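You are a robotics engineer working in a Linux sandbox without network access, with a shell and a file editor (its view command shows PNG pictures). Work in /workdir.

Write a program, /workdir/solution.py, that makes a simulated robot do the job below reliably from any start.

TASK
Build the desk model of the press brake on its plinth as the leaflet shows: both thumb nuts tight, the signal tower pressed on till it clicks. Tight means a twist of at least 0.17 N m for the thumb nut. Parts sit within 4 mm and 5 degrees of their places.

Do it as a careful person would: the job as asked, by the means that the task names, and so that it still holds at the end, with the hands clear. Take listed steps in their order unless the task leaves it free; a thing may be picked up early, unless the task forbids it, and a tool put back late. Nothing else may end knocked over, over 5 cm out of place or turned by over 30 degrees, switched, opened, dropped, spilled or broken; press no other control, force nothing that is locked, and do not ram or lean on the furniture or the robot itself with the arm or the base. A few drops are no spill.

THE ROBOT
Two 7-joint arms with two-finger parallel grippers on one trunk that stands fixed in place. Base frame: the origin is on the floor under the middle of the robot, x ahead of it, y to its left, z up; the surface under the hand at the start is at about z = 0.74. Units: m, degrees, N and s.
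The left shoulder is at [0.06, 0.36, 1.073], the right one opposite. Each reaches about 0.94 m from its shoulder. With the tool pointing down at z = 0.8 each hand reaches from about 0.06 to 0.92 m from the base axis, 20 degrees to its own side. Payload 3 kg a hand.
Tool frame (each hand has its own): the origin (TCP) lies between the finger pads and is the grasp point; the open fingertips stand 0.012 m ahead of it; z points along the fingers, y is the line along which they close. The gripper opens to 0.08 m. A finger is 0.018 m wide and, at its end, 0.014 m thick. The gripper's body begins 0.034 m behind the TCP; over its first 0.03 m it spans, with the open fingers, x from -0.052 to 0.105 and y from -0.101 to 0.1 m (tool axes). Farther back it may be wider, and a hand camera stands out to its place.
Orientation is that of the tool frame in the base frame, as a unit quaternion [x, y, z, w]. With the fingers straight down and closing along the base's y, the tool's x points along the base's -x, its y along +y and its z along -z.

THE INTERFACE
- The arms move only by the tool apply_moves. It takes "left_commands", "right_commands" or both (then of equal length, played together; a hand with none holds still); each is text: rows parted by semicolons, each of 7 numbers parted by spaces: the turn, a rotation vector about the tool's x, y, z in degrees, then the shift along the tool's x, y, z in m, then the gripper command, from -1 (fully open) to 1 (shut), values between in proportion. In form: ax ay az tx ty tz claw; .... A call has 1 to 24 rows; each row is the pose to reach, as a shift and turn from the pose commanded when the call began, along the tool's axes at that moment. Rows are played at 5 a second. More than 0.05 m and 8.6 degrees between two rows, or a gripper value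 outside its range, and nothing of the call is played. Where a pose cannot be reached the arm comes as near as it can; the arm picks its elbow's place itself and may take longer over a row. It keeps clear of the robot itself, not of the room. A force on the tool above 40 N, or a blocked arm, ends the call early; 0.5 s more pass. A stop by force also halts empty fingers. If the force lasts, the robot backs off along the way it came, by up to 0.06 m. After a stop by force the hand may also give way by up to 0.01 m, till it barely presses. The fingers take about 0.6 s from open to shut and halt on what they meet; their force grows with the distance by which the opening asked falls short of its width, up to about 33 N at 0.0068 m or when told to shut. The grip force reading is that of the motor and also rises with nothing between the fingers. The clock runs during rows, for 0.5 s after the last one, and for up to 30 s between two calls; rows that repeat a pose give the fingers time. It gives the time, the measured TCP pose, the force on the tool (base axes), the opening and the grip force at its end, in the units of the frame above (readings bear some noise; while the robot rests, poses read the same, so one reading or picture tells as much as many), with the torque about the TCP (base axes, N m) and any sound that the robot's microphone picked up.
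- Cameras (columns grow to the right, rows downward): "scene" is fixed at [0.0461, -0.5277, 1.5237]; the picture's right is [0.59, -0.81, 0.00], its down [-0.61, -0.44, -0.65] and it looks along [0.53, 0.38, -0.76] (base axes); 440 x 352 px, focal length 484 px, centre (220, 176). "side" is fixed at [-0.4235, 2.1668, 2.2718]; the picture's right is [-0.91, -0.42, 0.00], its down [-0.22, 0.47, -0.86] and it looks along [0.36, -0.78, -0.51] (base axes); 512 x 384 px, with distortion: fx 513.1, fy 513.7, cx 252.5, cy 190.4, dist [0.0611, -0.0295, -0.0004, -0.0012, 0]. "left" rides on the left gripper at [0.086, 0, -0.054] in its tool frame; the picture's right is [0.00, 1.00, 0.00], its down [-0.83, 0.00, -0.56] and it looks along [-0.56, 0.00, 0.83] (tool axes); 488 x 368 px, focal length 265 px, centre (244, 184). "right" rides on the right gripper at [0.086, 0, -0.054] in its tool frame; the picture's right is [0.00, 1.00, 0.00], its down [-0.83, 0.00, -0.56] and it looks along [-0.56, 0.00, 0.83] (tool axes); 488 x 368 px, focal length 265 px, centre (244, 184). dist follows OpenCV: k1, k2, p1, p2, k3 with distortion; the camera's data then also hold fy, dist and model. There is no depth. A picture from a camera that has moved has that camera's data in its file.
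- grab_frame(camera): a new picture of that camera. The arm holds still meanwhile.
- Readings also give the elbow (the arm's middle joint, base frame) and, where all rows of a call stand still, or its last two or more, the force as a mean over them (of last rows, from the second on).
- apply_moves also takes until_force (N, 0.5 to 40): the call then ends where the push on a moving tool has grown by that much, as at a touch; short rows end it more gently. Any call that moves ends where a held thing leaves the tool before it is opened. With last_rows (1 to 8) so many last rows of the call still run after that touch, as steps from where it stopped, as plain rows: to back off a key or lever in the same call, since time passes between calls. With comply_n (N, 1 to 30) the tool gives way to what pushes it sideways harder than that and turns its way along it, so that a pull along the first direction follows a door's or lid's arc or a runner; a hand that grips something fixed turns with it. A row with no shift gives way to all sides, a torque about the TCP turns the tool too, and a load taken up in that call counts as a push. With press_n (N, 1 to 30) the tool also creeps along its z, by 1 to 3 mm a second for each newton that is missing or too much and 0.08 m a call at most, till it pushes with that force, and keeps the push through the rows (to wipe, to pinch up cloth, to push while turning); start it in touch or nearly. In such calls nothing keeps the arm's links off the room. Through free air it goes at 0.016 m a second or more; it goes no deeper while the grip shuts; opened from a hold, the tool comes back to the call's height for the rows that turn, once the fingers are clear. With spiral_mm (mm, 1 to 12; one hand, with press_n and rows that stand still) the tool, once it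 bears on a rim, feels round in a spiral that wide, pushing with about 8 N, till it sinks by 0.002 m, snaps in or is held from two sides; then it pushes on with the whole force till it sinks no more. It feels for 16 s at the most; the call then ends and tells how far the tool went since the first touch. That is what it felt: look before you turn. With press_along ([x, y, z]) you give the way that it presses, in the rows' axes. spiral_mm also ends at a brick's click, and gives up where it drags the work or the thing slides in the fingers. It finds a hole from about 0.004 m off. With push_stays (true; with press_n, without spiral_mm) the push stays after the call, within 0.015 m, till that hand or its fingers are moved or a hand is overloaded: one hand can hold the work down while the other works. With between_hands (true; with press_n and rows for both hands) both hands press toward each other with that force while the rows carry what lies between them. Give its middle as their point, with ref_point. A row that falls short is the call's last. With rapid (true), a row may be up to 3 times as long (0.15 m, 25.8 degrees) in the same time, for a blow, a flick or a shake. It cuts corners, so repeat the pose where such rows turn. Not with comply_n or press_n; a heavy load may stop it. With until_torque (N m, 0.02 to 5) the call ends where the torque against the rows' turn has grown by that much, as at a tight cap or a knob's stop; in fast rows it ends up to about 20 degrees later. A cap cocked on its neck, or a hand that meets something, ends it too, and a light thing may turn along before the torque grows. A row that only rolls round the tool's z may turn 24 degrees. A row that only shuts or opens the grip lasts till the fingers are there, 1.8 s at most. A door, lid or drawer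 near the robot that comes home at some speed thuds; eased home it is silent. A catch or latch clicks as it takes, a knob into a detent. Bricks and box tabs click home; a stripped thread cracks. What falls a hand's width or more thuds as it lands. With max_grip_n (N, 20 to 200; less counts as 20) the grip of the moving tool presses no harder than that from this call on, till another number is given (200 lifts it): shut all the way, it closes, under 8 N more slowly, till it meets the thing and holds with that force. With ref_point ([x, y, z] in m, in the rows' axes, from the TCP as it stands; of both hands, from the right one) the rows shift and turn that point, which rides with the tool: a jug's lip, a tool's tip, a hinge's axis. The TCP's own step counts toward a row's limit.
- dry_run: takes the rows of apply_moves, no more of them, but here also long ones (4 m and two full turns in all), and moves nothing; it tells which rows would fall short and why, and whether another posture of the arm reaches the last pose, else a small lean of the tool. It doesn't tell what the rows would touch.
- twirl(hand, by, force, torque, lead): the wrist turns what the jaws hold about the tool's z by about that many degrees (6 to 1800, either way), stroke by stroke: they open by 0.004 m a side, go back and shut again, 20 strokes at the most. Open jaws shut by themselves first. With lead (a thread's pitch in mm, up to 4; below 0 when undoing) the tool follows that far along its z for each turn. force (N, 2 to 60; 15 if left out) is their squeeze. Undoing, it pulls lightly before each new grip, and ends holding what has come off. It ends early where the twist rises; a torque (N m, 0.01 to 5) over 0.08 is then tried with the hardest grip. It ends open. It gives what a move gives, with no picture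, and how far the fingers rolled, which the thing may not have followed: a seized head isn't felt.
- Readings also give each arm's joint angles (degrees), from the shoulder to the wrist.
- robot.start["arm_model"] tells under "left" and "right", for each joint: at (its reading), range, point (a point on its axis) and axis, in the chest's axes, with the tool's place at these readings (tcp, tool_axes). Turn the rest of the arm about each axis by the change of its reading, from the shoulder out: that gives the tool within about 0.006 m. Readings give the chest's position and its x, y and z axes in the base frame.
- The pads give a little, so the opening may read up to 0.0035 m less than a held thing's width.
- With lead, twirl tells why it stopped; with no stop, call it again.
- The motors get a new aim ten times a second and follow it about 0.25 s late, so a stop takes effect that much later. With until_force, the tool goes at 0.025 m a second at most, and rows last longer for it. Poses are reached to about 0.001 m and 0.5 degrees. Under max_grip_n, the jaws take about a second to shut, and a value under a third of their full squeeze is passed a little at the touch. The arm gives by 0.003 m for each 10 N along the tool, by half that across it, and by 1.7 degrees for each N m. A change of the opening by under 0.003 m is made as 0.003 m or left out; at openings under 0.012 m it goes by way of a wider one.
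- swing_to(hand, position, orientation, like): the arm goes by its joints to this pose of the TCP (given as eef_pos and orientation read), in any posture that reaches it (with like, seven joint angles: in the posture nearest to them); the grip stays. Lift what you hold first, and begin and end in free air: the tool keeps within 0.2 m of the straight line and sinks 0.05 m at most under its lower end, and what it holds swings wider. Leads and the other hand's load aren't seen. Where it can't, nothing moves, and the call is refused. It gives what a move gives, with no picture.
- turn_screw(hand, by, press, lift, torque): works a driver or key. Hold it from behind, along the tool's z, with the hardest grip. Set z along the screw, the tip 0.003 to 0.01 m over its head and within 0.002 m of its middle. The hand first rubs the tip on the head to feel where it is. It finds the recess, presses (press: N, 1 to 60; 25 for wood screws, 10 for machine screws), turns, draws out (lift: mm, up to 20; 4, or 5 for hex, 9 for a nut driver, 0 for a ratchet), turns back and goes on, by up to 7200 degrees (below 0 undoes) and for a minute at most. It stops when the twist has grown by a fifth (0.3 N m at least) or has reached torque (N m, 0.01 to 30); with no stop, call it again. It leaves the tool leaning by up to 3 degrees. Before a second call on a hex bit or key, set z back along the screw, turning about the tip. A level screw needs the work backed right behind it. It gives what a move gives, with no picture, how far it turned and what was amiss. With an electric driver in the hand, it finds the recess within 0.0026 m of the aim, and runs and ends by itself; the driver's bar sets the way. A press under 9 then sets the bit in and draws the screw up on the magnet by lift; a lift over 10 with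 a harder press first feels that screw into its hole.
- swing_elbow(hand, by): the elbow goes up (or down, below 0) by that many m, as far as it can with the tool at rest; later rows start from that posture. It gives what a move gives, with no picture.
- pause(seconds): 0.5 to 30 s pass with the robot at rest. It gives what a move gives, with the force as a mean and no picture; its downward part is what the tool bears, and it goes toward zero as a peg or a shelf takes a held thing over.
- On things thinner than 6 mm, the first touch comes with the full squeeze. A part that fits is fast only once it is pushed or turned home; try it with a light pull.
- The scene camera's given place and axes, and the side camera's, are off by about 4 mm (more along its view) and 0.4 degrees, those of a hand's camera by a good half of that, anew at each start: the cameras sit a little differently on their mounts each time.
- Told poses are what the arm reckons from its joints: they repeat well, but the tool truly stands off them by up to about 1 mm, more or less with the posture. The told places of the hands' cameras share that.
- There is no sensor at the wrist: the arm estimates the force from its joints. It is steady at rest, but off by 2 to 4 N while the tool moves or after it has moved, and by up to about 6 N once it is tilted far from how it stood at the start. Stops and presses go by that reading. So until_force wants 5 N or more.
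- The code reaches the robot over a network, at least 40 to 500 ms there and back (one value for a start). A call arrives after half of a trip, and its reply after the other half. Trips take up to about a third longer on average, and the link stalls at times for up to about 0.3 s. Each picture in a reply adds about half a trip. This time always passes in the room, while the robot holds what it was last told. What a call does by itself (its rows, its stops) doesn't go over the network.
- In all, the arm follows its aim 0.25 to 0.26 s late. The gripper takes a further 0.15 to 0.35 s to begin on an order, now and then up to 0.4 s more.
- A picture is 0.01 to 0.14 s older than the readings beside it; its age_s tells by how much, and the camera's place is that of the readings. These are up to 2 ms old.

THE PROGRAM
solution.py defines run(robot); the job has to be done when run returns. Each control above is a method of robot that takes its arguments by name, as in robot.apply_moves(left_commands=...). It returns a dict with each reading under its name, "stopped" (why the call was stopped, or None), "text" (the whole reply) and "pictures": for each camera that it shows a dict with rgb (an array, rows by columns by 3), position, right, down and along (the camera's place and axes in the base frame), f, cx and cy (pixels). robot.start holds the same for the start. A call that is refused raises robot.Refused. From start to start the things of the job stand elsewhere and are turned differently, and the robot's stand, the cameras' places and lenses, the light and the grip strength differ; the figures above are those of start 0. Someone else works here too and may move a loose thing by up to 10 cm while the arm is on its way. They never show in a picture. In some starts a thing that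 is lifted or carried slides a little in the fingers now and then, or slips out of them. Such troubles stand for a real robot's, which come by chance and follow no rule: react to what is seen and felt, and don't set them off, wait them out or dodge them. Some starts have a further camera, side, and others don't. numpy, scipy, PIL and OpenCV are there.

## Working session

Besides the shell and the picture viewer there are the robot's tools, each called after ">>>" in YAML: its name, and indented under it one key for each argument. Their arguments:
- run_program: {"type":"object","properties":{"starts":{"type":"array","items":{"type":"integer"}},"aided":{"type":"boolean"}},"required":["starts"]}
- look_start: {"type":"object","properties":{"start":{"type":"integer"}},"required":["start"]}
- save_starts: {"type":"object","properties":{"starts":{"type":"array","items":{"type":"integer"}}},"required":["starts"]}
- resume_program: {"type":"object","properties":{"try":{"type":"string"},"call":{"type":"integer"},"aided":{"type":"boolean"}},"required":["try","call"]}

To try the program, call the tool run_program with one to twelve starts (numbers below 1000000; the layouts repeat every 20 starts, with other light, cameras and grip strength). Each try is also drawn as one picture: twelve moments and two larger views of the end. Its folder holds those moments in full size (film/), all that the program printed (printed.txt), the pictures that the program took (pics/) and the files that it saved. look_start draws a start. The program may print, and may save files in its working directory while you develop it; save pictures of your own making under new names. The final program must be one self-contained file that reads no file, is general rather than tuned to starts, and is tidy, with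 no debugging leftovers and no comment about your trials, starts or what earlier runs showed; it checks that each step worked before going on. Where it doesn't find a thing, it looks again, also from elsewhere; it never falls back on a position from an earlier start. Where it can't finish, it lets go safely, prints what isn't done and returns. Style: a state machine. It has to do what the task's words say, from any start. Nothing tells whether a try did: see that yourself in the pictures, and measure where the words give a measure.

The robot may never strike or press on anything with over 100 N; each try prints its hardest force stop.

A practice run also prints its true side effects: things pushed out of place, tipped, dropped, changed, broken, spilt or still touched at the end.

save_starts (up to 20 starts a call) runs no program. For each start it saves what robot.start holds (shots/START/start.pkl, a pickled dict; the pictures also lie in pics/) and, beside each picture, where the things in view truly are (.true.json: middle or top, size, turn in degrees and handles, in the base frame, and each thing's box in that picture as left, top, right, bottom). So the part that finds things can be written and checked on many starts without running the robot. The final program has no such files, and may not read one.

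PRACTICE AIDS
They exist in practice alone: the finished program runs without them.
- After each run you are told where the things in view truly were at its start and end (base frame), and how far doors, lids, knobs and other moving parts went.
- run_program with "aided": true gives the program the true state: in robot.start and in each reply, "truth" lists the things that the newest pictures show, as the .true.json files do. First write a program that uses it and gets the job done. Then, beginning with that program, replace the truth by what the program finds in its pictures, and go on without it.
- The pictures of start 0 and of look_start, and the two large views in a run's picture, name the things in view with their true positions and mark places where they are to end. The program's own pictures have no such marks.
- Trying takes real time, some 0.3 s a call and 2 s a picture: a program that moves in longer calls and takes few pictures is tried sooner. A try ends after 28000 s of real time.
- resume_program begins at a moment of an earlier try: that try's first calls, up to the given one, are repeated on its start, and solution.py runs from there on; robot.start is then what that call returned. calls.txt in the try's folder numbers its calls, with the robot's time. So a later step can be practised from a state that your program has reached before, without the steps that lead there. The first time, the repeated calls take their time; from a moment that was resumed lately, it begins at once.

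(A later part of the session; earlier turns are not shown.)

```bash
cd /workdir && cat src/c_vision.py
```

```text
# ---------------------------------------------------------------- seeing

COLOURS = ("wood", "grey", "light", "dark", "teal", "green", "red", "yellow", "cream")
IN_ANY_LIGHT = {"light": "grey", "dark": "grey"}
EDGE_ANGLES = np.arange(0, 180, 15)


def fingers(opening):
    """The two fingers, a little oversize, in the tool's frame."""
    outline = np.array([(-1, 13), (15, 13), (15, -5), (27, -26), (27, -41), (9, -41), (9, -7), (-1, -7)])
    return [Prism("x", -11, 11, (outline + (opening / 2 / MM, 0)) * (side, 1)) for side in (1, -1)]


def hand(opening):
    return fingers(opening) + [block(*box) for box in HAND]


def colour_masks(image, woods):
    """Sorts the pixels by colour. The standard is the table's wood, whose shades in one camera gather in woods."""
    logs = np.log(cv2.GaussianBlur(image, (0, 0), 0.8) + 3)
    shades = np.dstack([logs[..., 0] - logs[..., 1], logs[..., 1] - logs[..., 2], logs[..., 1]])
    brown = (np.abs(shades[..., 0] - 0.25) < 0.15) & (np.abs(shades[..., 1] - 0.33) < 0.17)
    woods.append(np.median(shades[brown], 0) if brown.any() else (0.2, 0.3, 4.5))
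    red, yellow, light = np.moveaxis(shades - (*np.median(woods, 0)[:2], woods[-1][2]), 2, 0)
    grey = (np.abs(red + 0.22) < 0.1) & (np.abs(yellow + 0.31) < 0.12)
    masks = {"wood": (np.abs(red) < 0.07) & (np.abs(yellow) < 0.12),
             "grey": grey, "light": grey & (light > -0.6), "dark": grey & (light < -0.4),
             "teal": (red < -0.36) & (yellow < -0.2), "green": (red < -0.3) & (yellow > -0.2),
             "red": red > 0.38, "yellow": (yellow > 0.25) & (np.abs(red) < 0.38),
             "cream": (np.abs(red + 0.17) < 0.1) & (np.abs(yellow + 0.15) < 0.1)}
    return np.dstack([masks[colour] for colour in COLOURS])


def edge_strength(slope, brightness):
    contrast = (slope / (brightness + 40)) ** 2
    return contrast / (contrast + 0.05 ** 2)


def edge_maps(image):
    """For each direction, how near each pixel is to a strong edge that faces that way, from 0 to 255."""
    dx, dy = (cv2.Sobel(image, -1, *order, scale=1 / 8) for order in ((1, 0), (0, 1)))
    slope = np.sqrt((dx ** 2 + dy ** 2).sum(2))
    angle = np.arctan2(2 * (dx * dy).sum(2), (dx ** 2 - dy ** 2).sum(2)) / 2
    grid, across = np.float32(np.dstack(np.indices(slope.shape)[::-1])), np.dstack([np.cos(angle), np.sin(angle)])
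    beside = np.maximum(*(cv2.remap(slope, grid + side * across, None, cv2.INTER_LINEAR) for side in (1, -1)))
    strength = np.uint8(255 * (slope >= beside) * edge_strength(slope, image.mean(2)))
    sharp = strength[..., None] * (np.abs(wrap(np.degrees(angle)[..., None] - EDGE_ANGLES, 180)) < 22)
    return np.max([np.uint8(share * cv2.dilate(sharp, np.ones((size, size), np.uint8)))
                   for size, share in ((1, 1), (3, 0.75), (5, 0.45), (9, 0.28), (15, 0.16), (27, 0.08))], 0)


def in_sight(points, eye, solids):
    """Which of the points the eye sees past the solids (each a pose and its prisms)."""
    seen = np.ones(len(points), bool)
    for frame, prisms in solids:
        local, local_eye = apply(inverse(frame), points), apply(inverse(frame), eye)
        for prism in prisms:
            seen[seen] = ~prism.hides(local[seen], local_eye)
    return seen


class View:
    """A picture from a hand's camera."""

    def __init__(self, picture, arm, other):
        self.arm, self.focal = arm, picture["f"]
        self.centre = np.array([picture["cx"], picture["cy"]]) - 0.5
        axes = np.array([picture["right"], picture["down"], picture["along"]]).T
        self.told_camera = pose(picture["position"], Rotation.from_matrix(axes).as_matrix())
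        self.hands = [(arm.pose, fingers(arm.read("opening"))), (other.pose, hand(other.read("opening")))]
        self.image = cv2.GaussianBlur(picture["rgb"].astype(np.float32), (0, 0), 0.6)
        self.colours, self.edges = colour_masks(self.image, arm.woods), edge_maps(self.image)

    @property
    def camera(self):
        return pose(self.arm.bias) @ self.told_camera @ self.arm.mount

    def pixels(self, local):
        return self.centre + self.focal * local[..., :2] / np.maximum(local[..., 2:], 0.01)

    def project(self, points):
        return self.pixels(apply(inverse(self.camera), points))

    def sample(self, maps, layers, points, moves):
        """The value of each point's layer of the maps at its place in the picture, after each of the moves."""
        frames = inverse(self.camera) @ moves
        pixels = self.pixels(points @ frames[:, :3, :3].transpose(0, 2, 1) + frames[:, None, :3, 3]) + 0.5
        columns, rows = (np.clip(pixels[..., axis], 0, maps.shape[1 - axis] - 1).astype(int) for axis in (0, 1))
        return maps[rows, columns, layers]

    def shows(self, points, world):
        """Which of the points are in the picture, hidden neither by a thing nor by a hand."""
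        seen = (np.abs(self.project(points) - self.centre) < self.centre - 3).all(1)
        seen[seen] = in_sight(points[seen], self.camera[:3, 3], self.solids(world))
        return seen

    def solids(self, world):
        return self.hands + [(thing.pose, thing.kind.prisms) for thing in world if thing.pose is not None]

    def uncovered(self, world):
        """The pixels that show neither a known thing nor a finger."""
        mask = np.ones(self.image.shape[:2], np.uint8)
        for frame, prisms in self.solids(world):
            for prism in prisms:
                corners = self.project(apply(frame, prism.corners)).round().astype(np.int32)
                cv2.fillConvexPoly(mask, cv2.convexHull(corners), 0)
        return cv2.erode(mask, np.ones((5, 5), np.uint8)) > 0


class Outline:
    """The edges of some things that one view should show, and the edges that it does show near them."""

    def __init__(self, things, view, world):
        points, spans = [], []
        for thing in things:
            eye = apply(inverse(thing.pose), view.camera[:3, 3])
            for prism in thing.kind.prisms:
                middles, pieces = prism.edges(eye, 5 * np.linalg.norm(eye - thing.kind.middle) / view.focal)
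                points.append(apply(thing.pose, middles))
                spans.append(pieces @ thing.pose[:3, :3].T)
        points, spans = np.vstack(points), np.vstack(spans)
        seen = view.shows(points, world)
        self.view, self.points, self.pixels = view, points[seen], view.project(points[seen])
        self.along = (view.project(self.points + 0.1 * spans[seen]) - self.pixels) * 10
        self.across = unit(self.along)[:, ::-1] * (1, -1)
        self.weights = np.minimum(np.linalg.norm(self.along, axis=1) / 5, 2.5)

    def slopes(self, pivot):
        """By how many pixels each edge moves for a shift or turn of the things along the pivot's axes."""
        moved = [apply(pivot @ nudge(step) @ inverse(pivot), self.points) for step in np.eye(6) * 1e-5]
        return ((self.view.project(np.array(moved)) - self.pixels) * self.across).sum(2).T / 1e-5

    def nearest(self, reach):
        """For each piece, the distance (px) and the strength of the likeliest edge on a line across it."""
        steps = np.arange(-3, 3.1, 0.5)
        line = self.pixels[:, None] + steps[:, None] * self.across[:, None]
        profile = sum(cv2.remap(self.view.image, np.float32(line + part * self.along[:, None]), None,
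                                cv2.INTER_CUBIC, borderMode=cv2.BORDER_REPLICATE) for part in (-0.3, 0, 0.3)) / 3
        slope = np.linalg.norm(profile[:, 2:] - profile[:, :-2], axis=2)
        before, here, after = slope[:, :-2], slope[:, 1:-1], slope[:, 2:]
        peak = (here > before) & (here >= after)
        distances = steps[2:-2] + 0.25 * (after - before) / np.where(peak, 2 * here - before - after + 1e-6, np.inf)
        strengths = peak * edge_strength(here, profile[:, 2:-2].mean(2)) * np.exp(-2 * (distances / reach) ** 2)
        best = np.arange(len(strengths)), strengths.argmax(1)
        return distances[best], strengths[best]

    def scores(self, moves):
        """How much of the outline lies on the picture's edges after each of the moves."""
        some = slice(None, None, len(self.points) // 300 + 1)
        layers = np.round(np.degrees(np.arctan2(*self.across[some].T[::-1])) / EDGE_ANGLES[1]).astype(int)
        found = self.view.sample(self.view.edges, layers % len(EDGE_ANGLES), self.points[some], moves)
        return found @ self.weights[some] * some.step


class Skin:
    """The patches of some things' surface that one view should show, with their colours and areas (px)."""

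    def __init__(self, things, view, world):
        points = np.vstack([apply(thing.pose, thing.kind.patches) for thing in things])
        normals = np.vstack([thing.kind.normals @ thing.pose[:3, :3].T for thing in things])
        seen = view.shows(points, world)
        self.view, self.points = view, points[seen]
        self.colours = np.array([COLOURS.index(IN_ANY_LIGHT.get(colour, colour))
                                 for thing in things for colour in thing.kind.colours])[seen]
        self.areas = apparent_areas(self.points, normals[seen], view.camera[:3, 3]) * view.focal ** 2

    def scores(self, moves):
        """The area that has the right colour in the picture after each of the moves."""
        some = slice(None, None, len(self.points) // 150 + 1)
        found = self.view.sample(self.view.colours, self.colours[some], self.points[some], moves)
        return found @ self.areas[some] * self.areas.sum() / (self.areas[some].sum() + 1e-6)


def apparent_areas(points, normals, eye):
    return np.abs(((points - eye) * normals).sum(1)) / np.linalg.norm(points - eye, axis=1) ** 3


def right_colour(skins, moves):
    return sum(skin.scores(moves) for skin in skins) / (sum(skin.areas.sum() for skin in skins) + 5)


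def outlines(things, views, world):
    return [outline for outline in (Outline(things, view, world) for view in views) if len(outline.points)]


def slack(x=0.0, y=0.0, z=0.0, roll=0.0, pitch=0.0, yaw=0.0):
    """How far a thing may be from where it is believed to be, in mm and degrees along its own axes."""
    return np.r_[x * MM, y * MM, z * MM, np.radians([roll, pitch, yaw])]


def least_change(slopes, distances, weights, spread, so_far):
    """One least-squares step toward the picture's edges, drawn back to where the unknowns began."""
    scaled = slopes * spread
    normal = scaled.T @ (scaled * weights[:, None]) + np.eye(len(spread))
    return spread * np.linalg.solve(normal, scaled.T @ (weights * distances) - so_far / np.maximum(spread, 1e-9))


def evolve(merit, size=48, generations=24):
    """The six numbers from -1 to 1 of the greatest merit, by differential evolution."""
    dice = np.random.default_rng(0)
    herd = dice.uniform(-1, 1, (600, 6)) * np.linspace(0, 1, 600)[:, None] ** 0.5
    merits = merit(herd)
    fittest = np.argsort(-merits)[:size]
    herd, merits = herd[fittest], merits[fittest]
    for _ in range(generations):
        leaders = herd[dice.choice(np.argsort(-merits)[:size // 6], size)]
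        young = np.clip(herd + 0.6 * (leaders - herd + dice.permutation(herd) - dice.permutation(herd)), -1, 1)
        young_merits = merit(young)
        better = young_merits > merits
        herd[better], merits[better] = young[better], young_merits[better]
    return herd[merits.argmax()]


def align(things, views, world, bounds, pivot=None):
    """Moves the things as one body till they lie on what the pictures show.

    The bounds hold along the pivot's axes; without one, along those of the first thing.
    """
    pivot = things[0].pose if pivot is None else pivot
    first_poses = [thing.pose for thing in things]

    def moves(steps):
        return pivot @ nudge(steps) @ inverse(pivot)

    def move(step):
        for thing, first in zip(things, first_poses):
            thing.pose = moves(step) @ first

    def merit(shares):
        trials = moves(shares * bounds)
        return (sum(line.scores(trials) for line in lines) * (0.3 + right_colour(skins, trials))
                * (1 - 0.015 * (shares[:, bounds > 0] ** 2).sum(1)))

    lines, skins = outlines(things, views, world), [Skin(things, view, world) for view in views]
    found = evolve(merit) * bounds if lines else np.zeros(6)
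    for reach in (2.0, 1.5, 1.5):
        move(found)
        lines = outlines(things, views, world)
        if lines:
            distances, strengths = np.hstack([line.nearest(reach) for line in lines])
            found += least_change(np.vstack([line.slopes(pivot @ nudge(found)) for line in lines]), distances,
                                  strengths * np.concatenate([line.weights for line in lines]), bounds / 2, found)
    move(found)


def edge_match(things, views, world):
    """The share of the things' edges that the pictures bear out."""
    seen = outlines(things, views, world)
    return sum(line.weights @ line.nearest(2.0)[1] for line in seen) / (sum(line.weights.sum() for line in seen) + 1)


def colour_match(things, views, world):
    """The share of the things' surface that has the right colour in the pictures."""
    return right_colour([Skin(things, view, world) for view in views], np.eye(4)[None])[0]


def calibrate(arms, plinth, views, world):
    """Finds how each camera sits on its hand, and each arm's bias, from views of the plinth from all round."""
    first, sightings = plinth.pose, []
    for view in views:
        plinth.pose = first
        align([plinth], [view], world, slack(8, 8, 6, yaw=1))
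        align([plinth], [view], world, slack(1, 1, 2, 1, 1, 0.5))
        if edge_match([plinth], [view], world) > 0.55:
            line = Outline([plinth], view, world)
            distances, strengths = line.nearest(1.5)
            sightings.append((view, apply(inverse(plinth.pose), line.points),
                              line.pixels + line.across * distances[:, None],
                              line.across * np.sqrt(strengths * line.weights)[:, None]))
    spread = np.concatenate([slack(9, 9, yaw=3)] + [np.r_[slack(2, 2, 3, 0.3, 0.3, 0.3), [0.5 * MM] * 3]] * len(arms))

    def misfits(scaled):
        values = scaled * spread
        plinth.pose = first @ nudge(values)
        for arm, own in zip(arms, values[6:].reshape(-1, 9)):
            arm.mount, arm.bias = nudge(own), own[6:]
        return np.concatenate([scaled] + [((view.project(apply(plinth.pose, points)) - pixels) * across).sum(1)
                                          for view, points, pixels, across in sightings])

    misfits(least_squares(misfits, np.zeros(len(spread))).x)
    return all(sum(view.arm is arm for view, *_ in sightings) >= 3 for arm in arms)


class Chart:
    """What a set of views shows of the table, apart from the things that are known, as a map from above."""

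    CELL, CORNER, SHAPE = 0.003, np.array([0.2, -0.81]), (300, 540)

    def __init__(self, views, world):
        self.views = [(view, view.uncovered(world)) for view in views]
        self.places = self.CORNER + self.CELL * np.dstack(np.indices(self.SHAPE))
        self.layers = {}

    def layer(self, colour, height):
        """For each cell, the share of the views that show the colour at that height above it."""
        level = round(height / 0.006)
        if (colour, level) not in self.layers:
            votes = np.zeros((*self.SHAPE, 2), np.float32)
            for view, uncovered in self.views:
                plane = (inverse(view.camera) @ shift(*self.CORNER, TABLE_Z + level * 0.006))[:3, [1, 0, 3]]
                lens = np.array([[view.focal, 0, view.centre[0]], [0, view.focal, view.centre[1]], [0, 0, 1]])
                shown = view.colours[..., COLOURS.index(colour)] & uncovered
                votes += cv2.warpPerspective(np.float32(np.dstack([shown, uncovered])),
                                             lens @ plane * (self.CELL, self.CELL, 1), self.SHAPE[::-1],
                                             flags=cv2.INTER_LINEAR | cv2.WARP_INVERSE_MAP)
            self.layers[colour, level] = votes[..., 0] / (votes[..., 1] + 0.2)
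        return self.layers[colour, level]

    def presence(self, points, colours):
        """For each cell taken as the origin, the share of the points that are seen in their colours."""
        return sum(np.roll(self.layer(colour, point[2]), -np.round(point[:2] / self.CELL).astype(int), (0, 1))
                   for point, colour in zip(points, colours)) / len(points)

    def guesses(self, things, yaws, count):
        """The likeliest moves on the table for a group of things that stands at the base's origin."""
        points = np.vstack([apply(thing.pose, thing.kind.patches) for thing in things]) - TABLE_Z * UP
        colours = np.concatenate([thing.kind.colours for thing in things])
        areas = np.linalg.norm(np.vstack([thing.kind.normals for thing in things]), axis=1) * (points[:, 2] < 0.09)
        some = np.random.default_rng(0).choice(len(points), 70, p=areas / areas.sum())
        low, high = points.min(0) / MM - 9, points.max(0) / MM + 9
        border = block(low[0], high[0], low[1], high[1], 0, 1)
        around = border.lift(border.rim((high - low)[:2].sum() * MM / 14)[0], 0)
        scores = np.array([self.presence(apply(turn("z", yaw), points[some]), colours[some])
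                           * (0.2 + self.presence(apply(turn("z", yaw), around), ["wood"] * len(around)))
                           for yaw in yaws])
        best = scores.max(0)
        for _ in range(count):
            cell = np.unravel_index(best.argmax(), self.SHAPE)
            if best[cell] > 0.05:
                yield shift(*self.places[cell]) @ turn("z", yaws[scores[:, cell[0], cell[1]].argmax()])
            best[np.linalg.norm(self.places - self.places[cell], axis=2) < 0.025] = 0

    def table(self):
        """The least and the greatest x and y of the table's top."""
        wood = cv2.morphologyEx(np.uint8(self.layer("wood", 0) > 0.5), cv2.MORPH_OPEN, np.ones((9, 9), np.uint8))
        rows, columns = np.flatnonzero(wood.sum(1) > 40), np.flatnonzero(wood.sum(0) > 30)
        return self.places[rows[0], columns[0]], self.places[rows[-1], columns[-1]]
```

```bash
cd /workdir && cat src/d_arm.py src/e_bench.py
```

```text
# ---------------------------------------------------------------- the arms

DOWN = turn("y", 180)
LENS = pose((0.086, 0, -0.054)) @ turn("y", -34.2) @ turn("z", 90)
FULL_OPENING = 0.08
UPPER_ARM, FOREARM = 0.327, 0.393


def tool(position, yaw=0.0, pitch=0.0):
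    """Fingers down, the camera toward the robot at yaw 0; pitch swings the fingers away from the camera."""
    return pose(position) @ turn("z", yaw) @ turn("y", -pitch) @ DOWN


def looking(target, distance, yaw, pitch):
    """The tool pose whose camera has the target a little above the middle of its picture."""
    result = tool((0, 0, 0), yaw, pitch)
    return pose(target - apply(result @ LENS, [0, -0.12 * distance, distance])) @ result


class Arm:
    """One arm. Its poses are true ones: what the joints tell, put right by the bias that the camera found."""

    def __init__(self, robot, side):
        self.robot, self.side = robot, side
        self.sign = 1 if side == "left" else -1
        self.shoulder = np.add(robot.start["chest position"], robot.start["arm_model"][side]["point"][0])
        self.other = None
        self.reply = robot.start
        self.bias = np.zeros(3)
        self.mount = np.eye(4)
        self.woods = []
        self.commanded = self.told
        self.asked_opening = FULL_OPENING
        self.rest = tool((0.44, 0.39 * self.sign, 1.11))

    def read(self, name):
        return self.reply[f"{self.side}_{name}"]

    @property
    def told(self):
        return pose(self.read("eef_pos"), Rotation.from_quat(self.read("orientation")).as_matrix())

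    @property
    def pose(self):
        return pose(self.bias) @ self.told

    @property
    def aim(self):
        return pose(self.bias) @ self.commanded

    def wrist(self, target):
        """The middle of the wrist, and the direction from there to the tool's axis."""
        knuckle = apply(target, [0, 0, -0.207])
        outward = knuckle - self.shoulder
        outward = unit(outward - (outward @ target[:3, 2]) * target[:3, 2])
        return knuckle - 0.088 * outward, outward

    def elbow(self, target):
        """Where the elbow is when it stands as high as it can."""
        line = self.wrist(target)[0] - self.shoulder
        length, along = np.linalg.norm(line), unit(line)
        ahead = min((length ** 2 + UPPER_ARM ** 2 - FOREARM ** 2) / (2 * length), UPPER_ARM)
        return self.shoulder + ahead * along + np.sqrt(UPPER_ARM ** 2 - ahead ** 2) * unit(UP - along[2] * along)

    def bulk(self, target, opening):
        """Middles and half sizes, in the tool's frame, of boxes round the fingers (six), hand, wrist and forearm."""
        half = opening / 2 / MM
        boxes = [(-10, 10, side * (half + inner), side * (half + outer), back, front) for side in (1, -1)
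                 for inner, outer, back, front in ((0, 14, -6, 12), (9, 20, -16, -6), (10, 25.5, -37, -16))]
        ends = np.reshape(boxes + HAND, (-1, 3, 2)) * MM
        wrist, outward = self.wrist(target)
        joints = wrist + np.vstack([np.outer([-0.06, 0.06], np.cross(target[:3, 2], outward)),
                                    np.outer([0.25, 0.5, 0.75], self.elbow(target) - wrist)])
        return (np.vstack([ends.mean(2), apply(inverse(target), joints)]),
                np.vstack([np.ptp(ends, axis=2) / 2, np.full((2, 3), 0.05), np.full((3, 3), 0.06)]))

    @property
    def cloud(self):
        middles, halves = self.bulk(self.aim, FULL_OPENING)
        lattice = np.array([point for point in itertools.product(range(-3, 4), repeat=3) if max(map(abs, point)) == 3])
        return apply(self.aim, np.vstack(middles[:, None] + (halves[:, None] + 0.015) * lattice / 3))

    def strain(self, target):
        """How near a pose is to the end of the arm's length or of its last joint's turn: 1 is at the end."""
        wrist, outward = self.wrist(target)
        roll = np.degrees(np.arctan2(-outward @ target[:3, 1], -outward @ target[:3, 0]))
        stretch = np.linalg.norm(wrist - self.shoulder)
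        straight = unit(wrist - self.shoulder) @ target[:3, 2]
        return max((stretch - 0.61) / 0.1, (abs(wrap(roll + 45 * self.sign)) - 110) / 45, (straight - 0.6) / 0.3, 0)

    def twist(self, target):
        """The tool's yaw, counted the way round that the last joint can go."""
        x, y = target[:2, 3] - self.shoulder[:2]
        middle = np.degrees(np.arctan2(y, x)) - 45 * self.sign
        return middle + wrap(heading(target @ DOWN) - middle)

    def path(self, start, goal, step, degrees=7.5):
        """Evenly spaced poses along a straight line, without the start."""
        ends = []
        for end in (start, goal):
            twist = self.twist(end)
            ends.append(np.r_[offset(end @ DOWN @ turn("z", -twist)), np.radians(twist)])
        change = ends[1] - ends[0]
        count = max(np.linalg.norm(change[:3]) / step, np.degrees(np.linalg.norm(change[3:])) / degrees, 1)
        between = np.linspace(ends[0], ends[1], int(np.ceil(count)) + 1)[1:]
        return [nudge(values) @ turn("z", np.degrees(values[6])) @ DOWN for values in between]

    def rows(self, poses):
        claw = 1 - 2 * self.asked_opening / FULL_OPENING
        changes = np.array([offset(inverse(self.aim) @ target) for target in poses])
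        changes[:, 5] = np.unwrap(changes[:, 5])
        text = "; ".join(" ".join(f"{value:.5f}" for value in (*np.degrees(change[3:]), *change[:3], claw))
                         for change in changes)
        return {f"{self.side}_commands": text}

    def go(self, *goals, step=0.04, hold=0, **options):
        """Moves through the goals. Tells whether the tool went all the way."""
        poses = [self.aim]
        for goal in goals:
            poses += self.path(poses[-1], goal, step)
        poses = poses[1:] + poses[-1:] * hold
        return all(self.play(poses[first:first + 24], **options) for first in range(0, len(poses), 24))

    def play(self, poses, **options):
        self.reply = self.robot.apply_moves(**self.rows(poses), **options)
        self.commanded = pose(-self.bias) @ poses[-1]
        distance, angle = gap(self.commanded, self.told)
        arrived = not self.reply["stopped"] and distance < 4 * MM and angle < 3
        weight = 0.25 if arrived and "press_n" not in options else 1.0
        self.commanded = self.commanded @ nudge(weight * offset(inverse(self.commanded) @ self.told))
        return arrived

    def sweep(self, *goals, step=0.04):
        """A long move through free air. The elbow, which sags sideways over such moves, is raised after it."""
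        arrived = self.go(*goals, step=step, hold=3)
        sideways = unit(np.cross(self.wrist(self.aim)[0] - self.shoulder, UP))
        if abs((self.read("elbow") - self.shoulder) @ sideways) > 0.03:
            self.reply = self.robot.swing_elbow(hand=self.side, by=0.1)
            self.go(self.aim, hold=1)
        return arrived

    def roll(self, degrees, position, rate=23.0, **options):
        """Turns the tool about its own axis on its way to a position close by. Tells whether it went all the way."""
        shares = np.linspace(0, 1, int(abs(degrees) / rate) + 2)[1:]
        return self.play([pose(share * (position - self.aim[:3, 3])) @ self.aim @ turn("z", share * degrees)
                          for share in shares], **options)

    def roll_room(self):
        """How far the last joint can turn the tool back (below 0) and on."""
        return np.array([-140, 140]) + self.sign * (self.read("joint angles")[6] + 45)

    def set_opening(self, opening):
        self.asked_opening = min(opening, FULL_OPENING)
        self.go(hold=2)

    def holds(self, width):
        return max(1.2 * MM, width - 3.6 * MM) < self.read("opening") < width + 1.5 * MM

    def twirl(self, **options):
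        self.reply = self.robot.twirl(hand=self.side, **options)
        self.commanded = self.told
        self.asked_opening = self.read("opening")

    def look(self):
        picture = self.robot.grab_frame(camera=self.side)["pictures"][self.side]
        return View(picture, self, self.other)
# ---------------------------------------------------------------- what stands on the table

LEAST_MATCH = 0.22
GOOD_MATCH = 0.3


class Bench:
    """Everything on the table, as far as the cameras have found it."""

    def __init__(self):
        self.plinth, self.racks, self.leaflet, self.steps = make_kit()
        self.parts = [part for step in self.steps for part in step]
        self.things = [self.plinth, *self.racks, self.leaflet, *self.parts]
        self.table = None

    @property
    def model(self):
        return self.group(self.plinth)

    def group(self, thing):
        """The thing and the parts that stand in it."""
        return [thing] + [part for part in self.parts if (self.plinth if part.fitted else part.rack) is thing]

    def obstacles(self, *without):
        return np.vstack([np.zeros((0, 3))]
                         + [thing.cloud for thing in self.things if thing.pose is not None and thing not in without])

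    def outlook(self, part):
        """The obstacles as they will stand when it is the part's turn."""
        earlier = self.parts[:self.parts.index(part)]
        return np.vstack([self.obstacles(part, *earlier)]
                         + [apply(self.plinth.pose @ other.seat, other.kind.cloud) for other in earlier])

    def put(self, thing, frame):
        thing.pose = frame
        for part in self.group(thing)[1:]:
            part.pose = None if frame is None else frame @ (part.seat if part.fitted else part.berth)

    def match(self, things, views):
        """How well the views bear the things out where they are believed to be, from 0 to 1."""
        return edge_match(things, views, self.things) * colour_match(things, views, self.things)

    def search(self, thing, views):
        """Looks for the thing all over the table. Tells whether it was found."""
        kind, group = thing.kind, self.group(thing)
        self.put(thing, None)
        chart = Chart(views, self.things)
        standing = kind.on_table(np.eye(4))
        self.put(thing, standing)
        yaws = range(-120, -59, 4) if kind is LEAFLET else range(0, kind.symmetry or 1, 8)
        doubt = {PLINTH: 180, HOUSING: 45}.get(kind, 360)
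        length, width, _ = np.ptp(kind.corners, axis=0) / MM
        best, found = LEAST_MATCH, None
        for guess, yaw in itertools.product(chart.guesses(group, yaws, 3), range(0, 360, doubt)):
            self.put(thing, guess @ turn("z", yaw) @ standing)
            align(group, views, self.things, slack(4 + length / 9, 4 + width / 9, yaw=min(25, 1.5 / kind.size)))
            score = self.match(group, views)
            if score > best:
                best, found = score, thing.pose
        self.put(thing, found)
        return found is not None

    def recognise(self, thing, views):
        """Looks for the thing near where it is believed to be. Tells whether it was found."""
        before, group = thing.pose, self.group(thing)
        align(group, views, self.things, slack(24, 24, yaw=20 * thing.kind.turns))
        distance, angle = gap(before, thing.pose)
        if self.match(group, views) > GOOD_MATCH and distance < 0.02 and angle < 16:
            return True
        self.put(thing, before)
        return False

    def locate_model(self, own, witness):
        """Fits the model to the working hand's view, and the other hand's view to the model."""
        self.put(self.plinth, PLINTH.on_table(self.plinth.pose))
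        align(self.model, [own, witness], self.things, slack(10, 10, yaw=5))
        if self.match(self.model, [own, witness]) < GOOD_MATCH:
            return False
        places = []
        for view in (witness, own):
            align(self.model, [view], self.things, slack(1.5, 1.5, 0.8, yaw=0.5))
            places.append(self.plinth.pose)
        witness.told_camera = places[1] @ inverse(places[0]) @ witness.told_camera
        return True

    def locate_seat(self, part, views):
        """The part's place, shifted with the play of the parts that are to bear it."""
        nominal, changes = self.plinth.pose @ part.seat, []
        for bearer in part.bearers:
            if bearer is not self.plinth:
                align([bearer], views, self.things, slack(0.6, 0.6, roll=0.6, pitch=0.6 * (bearer.kind is POST)))
            changes.append(offset(inverse(nominal) @ bearer.pose @ inverse(bearer.seat) @ part.seat))
        return nominal @ nudge(np.mean(changes, 0) * (1, 1, 0, 0, 0, 1))

    def check_hold(self, part, views, tool_pose):
        """Finds how the part sits between the fingers, in case it has slid."""
        gripped, turns = part.pose, part.kind.turns
        align([part], views, self.things, slack(0.8, 0.8, 0.6, 0.5, 0.6, 0.5 * turns), tool_pose)
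        steady, score = part.pose, self.match([part], views)
        part.pose = gripped
        align([part], views, self.things, slack(14, 0.8, 28, 0.5, 25, 0.5 * turns), tool_pose)
        align([part], views, self.things, slack(3, 0.5, 3, 0.3, 4, 0.3 * turns), tool_pose)
        if self.match([part], views) < score * 1.1:
            part.pose = steady

    def seated(self, part, views):
        """Tells whether the views show the part in its place on the model."""
        seat, turns = self.plinth.pose @ part.seat, part.kind.turns
        part.pose = seat
        align([part], views, self.things, slack(1.2, 1.2, 0.8, 1, 1, turns))
        near, score = part.pose, self.match([part], views)
        part.pose = seat
        align([part], views, self.things, slack(10, 10, 14, 10, 10, 10 * turns))
        if self.match([part], views) < score * 1.15:
            part.pose = near
        distance, angle = gap(seat, part.pose)
        return self.match([part], views) > LEAST_MATCH and distance < 3 * MM and angle < 4
```

```bash
cd /workdir && cat src/f_plan.py; cat tools/lg.py tools/vw.py tools/plantest.py
```

```text
# ---------------------------------------------------------------- planning

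PITCHES = (0, 8, -8, 16, -16, 27, -27, 40, -40)
FINGER_ROOM = 16 * MM
RELEASE_ROOM = 6 * MM
SAFE_ROOM = 20 * MM
SLIDE = 25 * MM
HOVER = 45 * MM


class Purpose(Enum):
    FIT = auto()
    SET_ASIDE = auto()
    TOW = auto()


@dataclass
class Plan:
    """One arm takes a part, at start, by the grip (the tool's pose in the part's frame) and brings it to goal."""
    cost: float
    purpose: Purpose
    part: Thing
    arm: Arm
    grip: np.ndarray
    width: float
    start: np.ndarray
    goal: np.ndarray


def cheapest(plans):
    return min((plan for plan in plans if plan), key=lambda plan: plan.cost, default=None)


class Planner:
    """Chooses arms, grips and ways that are in reach and clear of everything on the bench."""

    def __init__(self, bench, arms):
        self.bench, self.arms = bench, arms
        self.handy = set()

    def clearance(self, arm, target, opening, points, load=None):
        """The room, up to 3 cm, round the arm and its load (corners in the tool's frame)."""
        middles, halves = arm.bulk(target, opening)
        lowest = (apply(target, middles) - halves @ np.abs(target[:3, :3]).T)[6:].min(0)
        room = min(0.03, lowest[2] - TABLE_Z, lowest[1] - self.bench.table[0][1] - 0.01)
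        boxes = list(zip(middles, halves))
        if load is not None:
            boxes.append(((load.min(0) + load.max(0)) / 2, np.ptp(load, axis=0) / 2 + SLIDE * UP))
        local = apply(inverse(target), points)
        for middle, half_size in boxes:
            near = local[np.abs(local[:, 2] - middle[2]) < half_size[2] + room]
            room = np.linalg.norm(np.maximum(np.abs(near - middle) - half_size, 0), axis=1).min(initial=room)
        return room

    def route(self, arm, goal, load=None):
        """The way up, across and down to the goal, as low as is safe, and the least room on it."""
        points = np.vstack([self.bench.obstacles(load), arm.other.cloud])
        corners = None if load is None else apply(inverse(arm.pose) @ load.pose, load.kind.corners)
        opening, best, way = max(arm.read("opening"), arm.asked_opening), -np.inf, None
        lowest = max(arm.aim[2, 3], goal[2, 3])
        heights = [*np.arange(lowest, max(lowest + 0.01, 1.13), 0.025), *np.arange(lowest - 0.03, 0.97, -0.03)]
        for inward, height in itertools.product((0, 0.07), heights):
            tops = [raised(end, height - end[2, 3]) for end in (arm.aim, goal)]
            if inward:
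                tops[1:1] = [shift(*inward * unit((0.4, 0.2 * arm.sign) - top[:2, 3])) @ top for top in tops]
            poses = tops[:1] + [step for a, b in zip(tops, tops[1:]) for step in arm.path(a, b, 0.03, 15)]
            room = min(self.clearance(arm, step, opening, points, corners) for step in poses)
            room -= 0.5 * max(0, max(map(arm.strain, poses)) - 1.02)
            if room > best:
                best, way = room, tops + [goal]
            if best > SAFE_ROOM:
                break
        return way, best

    def is_free(self, arm, target, points):
        return all(arm.strain(step) < 0.95 and self.clearance(arm, step, FULL_OPENING, points) > SAFE_ROOM
                   for step in (target, raised(target, 0.08)))

    def vantage(self, arm, point, yaw, distance=0.17, pitch=0):
        """A pose from which the arm's camera sees the point, as near to the one asked for as can be."""
        points = self.bench.obstacles()
        changes = itertools.product((1, 1.2, 1.45, 1.75, 2.1), range(-180, 180, 15), (0, 12, -12, 25, -25, 45))
        for farther, turned, tipped in sorted(changes, key=lambda c: 3 * c[0] + abs(c[1]) / 30 + abs(c[2]) / 20):
            target = looking(point, distance * farther, yaw + turned, pitch + tipped)
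            if self.is_free(arm, target, points):
                return target
        return arm.rest

    def witness(self, plan):
        """The pose from which the idle hand's camera best sees the part, both in the fingers and at its goal."""
        arm, kind = plan.arm.other, plan.part.kind
        places = (plan.part.pose, plan.goal)
        drop = places[0][2, 3] - places[1][2, 3]
        points = np.vstack([self.bench.obstacles(), plan.arm.cloud, plan.arm.cloud - drop * UP])
        solids = [(plan.arm.pose, hand(plan.width))] + [(thing.pose, thing.kind.prisms) for thing in self.bench.model]
        point = np.mean([apply(place, kind.middle) for place in places], 0)

        def merit(target):
            eye, total = (target @ LENS)[:3, 3], 0.0
            for weight, place in zip((2, 1), places):
                patches, normals = apply(place, kind.patches[::5]), kind.normals[::5] @ place[:3, :3].T
                total += weight * np.log(apparent_areas(patches, normals, eye) @ in_sight(patches, eye, solids) + 1e-5)
            return total + 2 * abs(unit(eye - point) @ plan.arm.pose[:3, 1])

        targets = []
        for yaw, pitch in itertools.product(range(-180, 180, 15), (0, 15, 30)):
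            outward = (looking(point, distance, yaw, pitch) for distance in (0.2, 0.24, 0.28, 0.33, 0.39))
            targets += itertools.islice((target for target in outward if self.is_free(arm, target, points)), 1)
        targets.sort(key=merit, reverse=True)
        return next((target for target in targets if self.route(arm, target)[1] > SAFE_ROOM), arm.rest)

    def effort(self, arm, target, opening, rise, points):
        """The cost of working at a pose and of coming straight down to it; infinite where that can't be done."""
        strain = max(arm.strain(target), arm.strain(raised(target, rise)))
        if strain > 1 or target[1, 3] * arm.sign < -0.2 or target[2, 2] > -0.45 or abs(target[2, 1]) > 0.3:
            return np.inf
        room = min(self.clearance(arm, raised(target, height), opening, points) for height in (0, 0.025))
        if room < 1.5 * MM:
            return np.inf
        return 3 * max(0, strain - 0.7) + (max(0, 0.01 - room) / 0.004) ** 2 + abs(arm.twist(target)) / 360

    def grips(self, kind, pitches):
        """The cost, the tool's pose in the part's frame and the width of each way to hold a part, cheapest first."""
        options = []
        for (rank, (x, z, width, yaw)), pitch, flip in itertools.product(
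                enumerate(kind.grips), pitches, (0, 180) if kind.symmetry == 360 else (0,)):
            grip = tool((x, 0, z + min(abs(pitch) / 8, 3) * MM), yaw + flip, pitch)
            if apply(inverse(grip), kind.corners)[:, 2].min() > -0.03:
                options.append((0.4 * rank + abs(pitch) / 15, grip, width))
        return sorted(options, key=lambda option: option[0])

    def carry(self, purpose, part, start, goals, points):
        """The best plan to bring a part from start to one of the goals in one go, or None."""
        at_start, at_goal = (points[np.linalg.norm(points[:, :2] - end[:2, 3], axis=1) < 0.25]
                             for end in (start, goals[0]))
        starts = [start] if purpose is Purpose.TOW else part.kind.alike(start)
        straight = purpose is Purpose.FIT and part.kind in (NUT, TOWER)
        best = None
        for (cost, grip, width), arm in itertools.product(self.grips(part.kind, (0,) if straight else PITCHES), self.arms):
            if best and cost >= best.cost:
                break
            taking = [self.effort(arm, end @ grip, width + FINGER_ROOM, 0.1, at_start) for end in starts]
            if min(taking) < np.inf:
                leaving = [self.effort(arm, end @ grip, width + RELEASE_ROOM, 0.1, at_goal) for end in goals]
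                cost += min(taking) + min(leaving)
                if cost < (best.cost if best else np.inf):
                    best = Plan(cost, purpose, part, arm, grip, width, starts[np.argmin(taking)], goals[np.argmin(leaving)])
        return best

    def fit(self, part, start, seat, points):
        return self.carry(Purpose.FIT, part, start, part.kind.alike(self.bench.plinth.pose @ seat), points)

    def set_aside(self, part, keep_free=None):
        """A plan to stand a loose part on a free spot: off the points to keep free, else one it can be fitted from."""
        bench, kind = self.bench, part.kind
        points, outlook = bench.obstacles(part), bench.outlook(part)
        spots = np.array(list(itertools.product(np.arange(bench.table[0][0] + 0.02 + kind.size / 2, 0.76, 0.02),
                                                np.arange(-0.3, 0.31, 0.02))))
        room = cKDTree(np.vstack([points, outlook if keep_free is None else keep_free])[:, :2]).query(spots)[0]
        spots, room = spots[room > 0.02 + kind.size / 2], room[room > 0.02 + kind.size / 2]
        one_sided = [max(arm.strain(tool((x, y, TABLE_Z))) for arm in self.arms) > 0.95 or abs(y) > 0.19 for x, y in spots]
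        merits = np.minimum(room, 0.07 + kind.size / 2) - 0.05 * np.abs(spots[:, 1]) - 0.1 * np.array(one_sided)
        for spot in spots[np.argsort(-merits)][:24:3]:
            goals = [kind.on_table(shift(*spot) @ turn("z", yaw)) for yaw in range(0, 360, 30)]
            plan = self.carry(Purpose.SET_ASIDE, part, part.pose, goals, points)
            if plan and (keep_free is not None or self.fit(part, plan.goal, part.seat, outlook)):
                return plan
        return None

    def overreach(self, plinth_pose):
        """The greatest strain that a part still to be fitted would ask of its arm with the plinth there."""
        strains = [0]
        for part in self.bench.parts:
            if not part.fitted:
                arms = [arm for arm, rack in zip(self.arms, self.bench.racks) if part.rack in (rack, None)]
                x, z, *_ = part.kind.grips[0]
                strains.append(min(arm.strain(tool(apply(plinth_pose @ part.seat, (x, 0, z)))) for arm in arms))
        return max(strains)

    def tow(self):
        """A plan to slide the plinth into reach by a plate that stands in it, or first to clear its way."""
        bench, plinth = self.bench, self.bench.plinth
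        others = [thing for thing in bench.things if thing.pose is not None and thing not in bench.model]
        options = []
        for way in itertools.product(np.arange(-0.2, 0.001, 0.01), np.arange(-0.1, 0.101, 0.01), [0]):
            if self.overreach(pose(way) @ plinth.pose) < 0.92 and (plinth.cloud[:, 0] + way[0]).min() > bench.table[0][0]:
                stages = [inverse(pose(np.multiply(way, part)) @ plinth.pose) for part in (0.33, 0.67, 1)]
                hit = [thing for thing in others if any(
                    (np.abs(apply(stage, thing.cloud)[:, :2]) < PLINTH.corners.max(0)[:2] + 0.012).all(1).any()
                    for stage in stages)]
                if all(thing in bench.parts and not thing.rack for thing in hit):
                    options.append((np.linalg.norm(way) + 0.06 * len(hit), way, hit))
        if not options:
            return None
        _, way, hit = min(options, key=lambda option: option[0])
        if hit:
            return self.set_aside(hit[0], np.vstack([plinth.cloud + np.multiply(way, part) for part in (0.5, 1)]))
        plans = (self.carry(Purpose.TOW, part, part.pose, [pose(way) @ part.pose], bench.obstacles(*bench.model))
                 for part in bench.model[1:3])
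        return next(filter(None, plans), None)

    def prepare(self):
        """A plan to move a loose part that would be out of the hands' reach when its turn comes."""
        for part in self.bench.parts:
            if part.berth is None and part.pose is not None and not part.fitted and part not in self.handy:
                if self.fit(part, part.pose, part.seat, self.bench.outlook(part)):
                    self.handy.add(part)
                elif plan := self.set_aside(part):
                    return plan
        return None

    def next_plan(self, parts):
        """What to do next toward fitting the given parts, which belong to one step."""
        bench = self.bench
        if 1 < len(bench.model) < 4 and self.overreach(bench.plinth.pose) > 0.99 and (plan := self.tow()):
            return plan
        if len(bench.model) > 2 and (plan := self.prepare()):
            return plan
        for part in parts:
            twins = [twin for twin in parts if twin.kind is part.kind]
            if plan := cheapest(self.fit(twin, twin.pose, part.seat, bench.obstacles(twin)) for twin in twins):
                part.seat = plan.part.seat
                plan.part.seat = inverse(bench.plinth.pose) @ plan.goal
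                return plan
        return None
"""compact log: lg.py run [from_regex [n]]"""
import sys,re
L=open(f'/workdir/runs/{sys.argv[1]}/log.txt').read().split('\n');out=[]
for l in L:
    l=re.sub(r' +',' ',l).replace('[ ','[').replace(' ]',']').replace('np.float64','').replace('array','')
    l=re.sub(r'stopped in row (\d+) \(\w+ hand\): the force on the tool changed.*',r'TOUCH r\1',l)
    if l.startswith(' err'):
        if 'q' not in sys.argv: l=re.sub(r' q \[.*\] elb \[.*\]','',l)
        out[-1]+=l
    elif not re.match(r' #\d+ view',l) or 'v' in sys.argv: out.append(l)
if 'a' in sys.argv: out=[l for l in out if not l.startswith(' #') or 'TOUCH' in l or 'NOT ARR' in l or 'view' in l or 'sound' in l]
a=[x for x in sys.argv[2:] if x not in('q','v','a')]
if a:
    i=next(i for i,l in enumerate(out) if re.search(a[0],l));out=out[i:i+int(a[1]) if len(a)>1 else None]
print('\n'.join(l[:420] for l in out))
"""helpers to load the views of a dev run"""
import sys,io;sys.path[:0]=['/workdir/tools']
from data import *
import data as _d
class _U(pickle.Unpickler):
    def persistent_load(s,p): return None if p[0]=='robot' else vars(_d)[p[1]] if p[0]=='g' else vars(_d)[p[0]][p[1]]
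def records(run):
    out={}
    with open(f'/workdir/runs/{run}/views.pkl','rb') as f:
        while True:
            try:r=pickle.load(f)
            except EOFError:return out
            out[r['n']]=r
def _fix(j):
    for a in j.arms: vars(a).setdefault('woods',[])
    return j
def job_of(r): return _fix(_U(io.BytesIO(r['job'])).load())
def ck(run,n=None):
    fs=sorted(glob.glob(f'/workdir/runs/{run}/ck_*.pkl'),key=lambda f:int(f.split('_')[-1][:-4]))
    return _fix(_U(open(fs[0] if n is None else f'/workdir/runs/{run}/ck_{n}.pkl','rb')).load())
def view_of(r,job=None):
    own=job_of(r);i=r['side']=='right';v=View(r['pic'],own.arms[i],own.arms[1-i]);v.rgb=r['pic']['rgb'];v.truth=r['truth']
    if job:v.arm=job.arms[i]
    return v
def bright(v,scale=2):
    im=(255*np.clip(v.rgb/np.percentile(v.rgb,99.5),0,1)**.7).astype(np.uint8)
    return np.ascontiguousarray(cv2.resize(im,None,fx=scale,fy=scale,interpolation=cv2.INTER_CUBIC)[...,::-1])
if __name__=='__main__':
    R=records(sys.argv[1]);ims=[]
    for a in sys.argv[2:]:
        n=int(a.rstrip('o'));v=view_of(R[n]);sc=2 if len(sys.argv)<5 else 1
        if a.endswith('o'):
            B=job_of(R.get(n+1,R[n])).bench;ims.append(draw(v,[t for t in B.things if t.pose is not None],scale=sc,crop=False))
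        else: ims.append(bright(v,sc))
    k=2 if len(ims)<5 else 3
    while len(ims)%k and len(ims)>1: ims.append(ims[0]*0)
    cv2.imwrite('/workdir/view/v.png',np.vstack([np.hstack(ims[i:i+k]) for i in range(0,len(ims),k)]))
import sys,time;sys.path[:0]=['/workdir/tools']
from data import *
from geo import truth
def bench_of(s):
    B=Bench();T=true_things(truth(s));rng=np.random.default_rng(s)
    B.plinth.pose=PLINTH.on_table([t for t in T if t.kind is PLINTH][0].pose)
    B.table=(np.array([min(t.cloud[:,0].min() for t in T)-.03,-.59]),np.array([1.1,.6]))
    for r,ref,b in((B.racks[0],BED,place(0,0,0)),(B.racks[1],PANEL,place(0,0,-15,90))):
        B.put(r,r.kind.on_table([t for t in T if t.kind is ref][0].pose@inverse(b)))
    B.leaflet.pose=shift(max(B.plinth.cloud[:,0].max()+.05,B.obstacles()[:,0].max()+.015,max(t.middle[0]+.035 for t in T if abs(t.middle[1])<.25)),-.03,.74)@turn('z',-90)
    for p in B.parts:
        c=[t for t in T if t.kind is p.kind]
        if not p.rack and c: p.pose=p.kind.on_table(c[0].pose);T.remove(c[0])
    for p in B.parts:
        while p.pose is None:
            xy=rng.uniform([B.table[0][0]+.03,-.4],[B.leaflet.pose[0,3]-.03,.35])
            if np.linalg.norm(B.obstacles()[:,:2]-xy,axis=1).min()>.02+p.kind.size/2:p.pose=p.kind.on_table(shift(*xy)@turn('z',rng.uniform(0,360)))
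    return B
def sim(B,s,verbose=True):
    rob=types.SimpleNamespace(start=pickle.load(open(f'shots/{s%20}/start.pkl','rb')));arms=[Arm(rob,'left'),Arm(rob,'right')];arms[1].other,arms[0].other=arms;P=Planner(B,arms);out=[];t0=time.time()
    for step in B.steps:
        for n in range(9):
            todo=[p for p in step if not p.fitted]
            if not todo:break
            pl=P.next_plan(todo)
            if not pl or n==8:
                out.append('FAIL '+todo[0].kind.name.upper());todo[0].fitted=True;todo[0].pose=B.plinth.pose@todo[0].seat;continue
            pit=round(lean(pl.grip@DOWN));d=pl.part.kind.name.split()[-1][:5]+':'+pl.arm.side[0]+('/%d'%pit if pit else '')+('(%.0f)'%pl.cost if pl.cost>2.5 else '')
            if pl.purpose is Purpose.TOW:
                w=(pl.goal-pl.start)[:3,3];B.put(B.plinth,pose(w)@B.plinth.pose);d='TOW%s'%(w[:2]*100).round().astype(int)+d
            else:
                pl.part.pose=pl.goal;pl.part.fitted=pl.purpose is Purpose.FIT;d=d if pl.part.fitted else 'ASIDE-'+d
            out.append(d)
    print(s,' '.join(o for o in out if verbose or o[:3].isupper()),'%.0fs'%(time.time()-t0),flush=True)
if __name__=='__main__':
    for s in map(int,sys.argv[1:]): sim(bench_of(s),s)
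```

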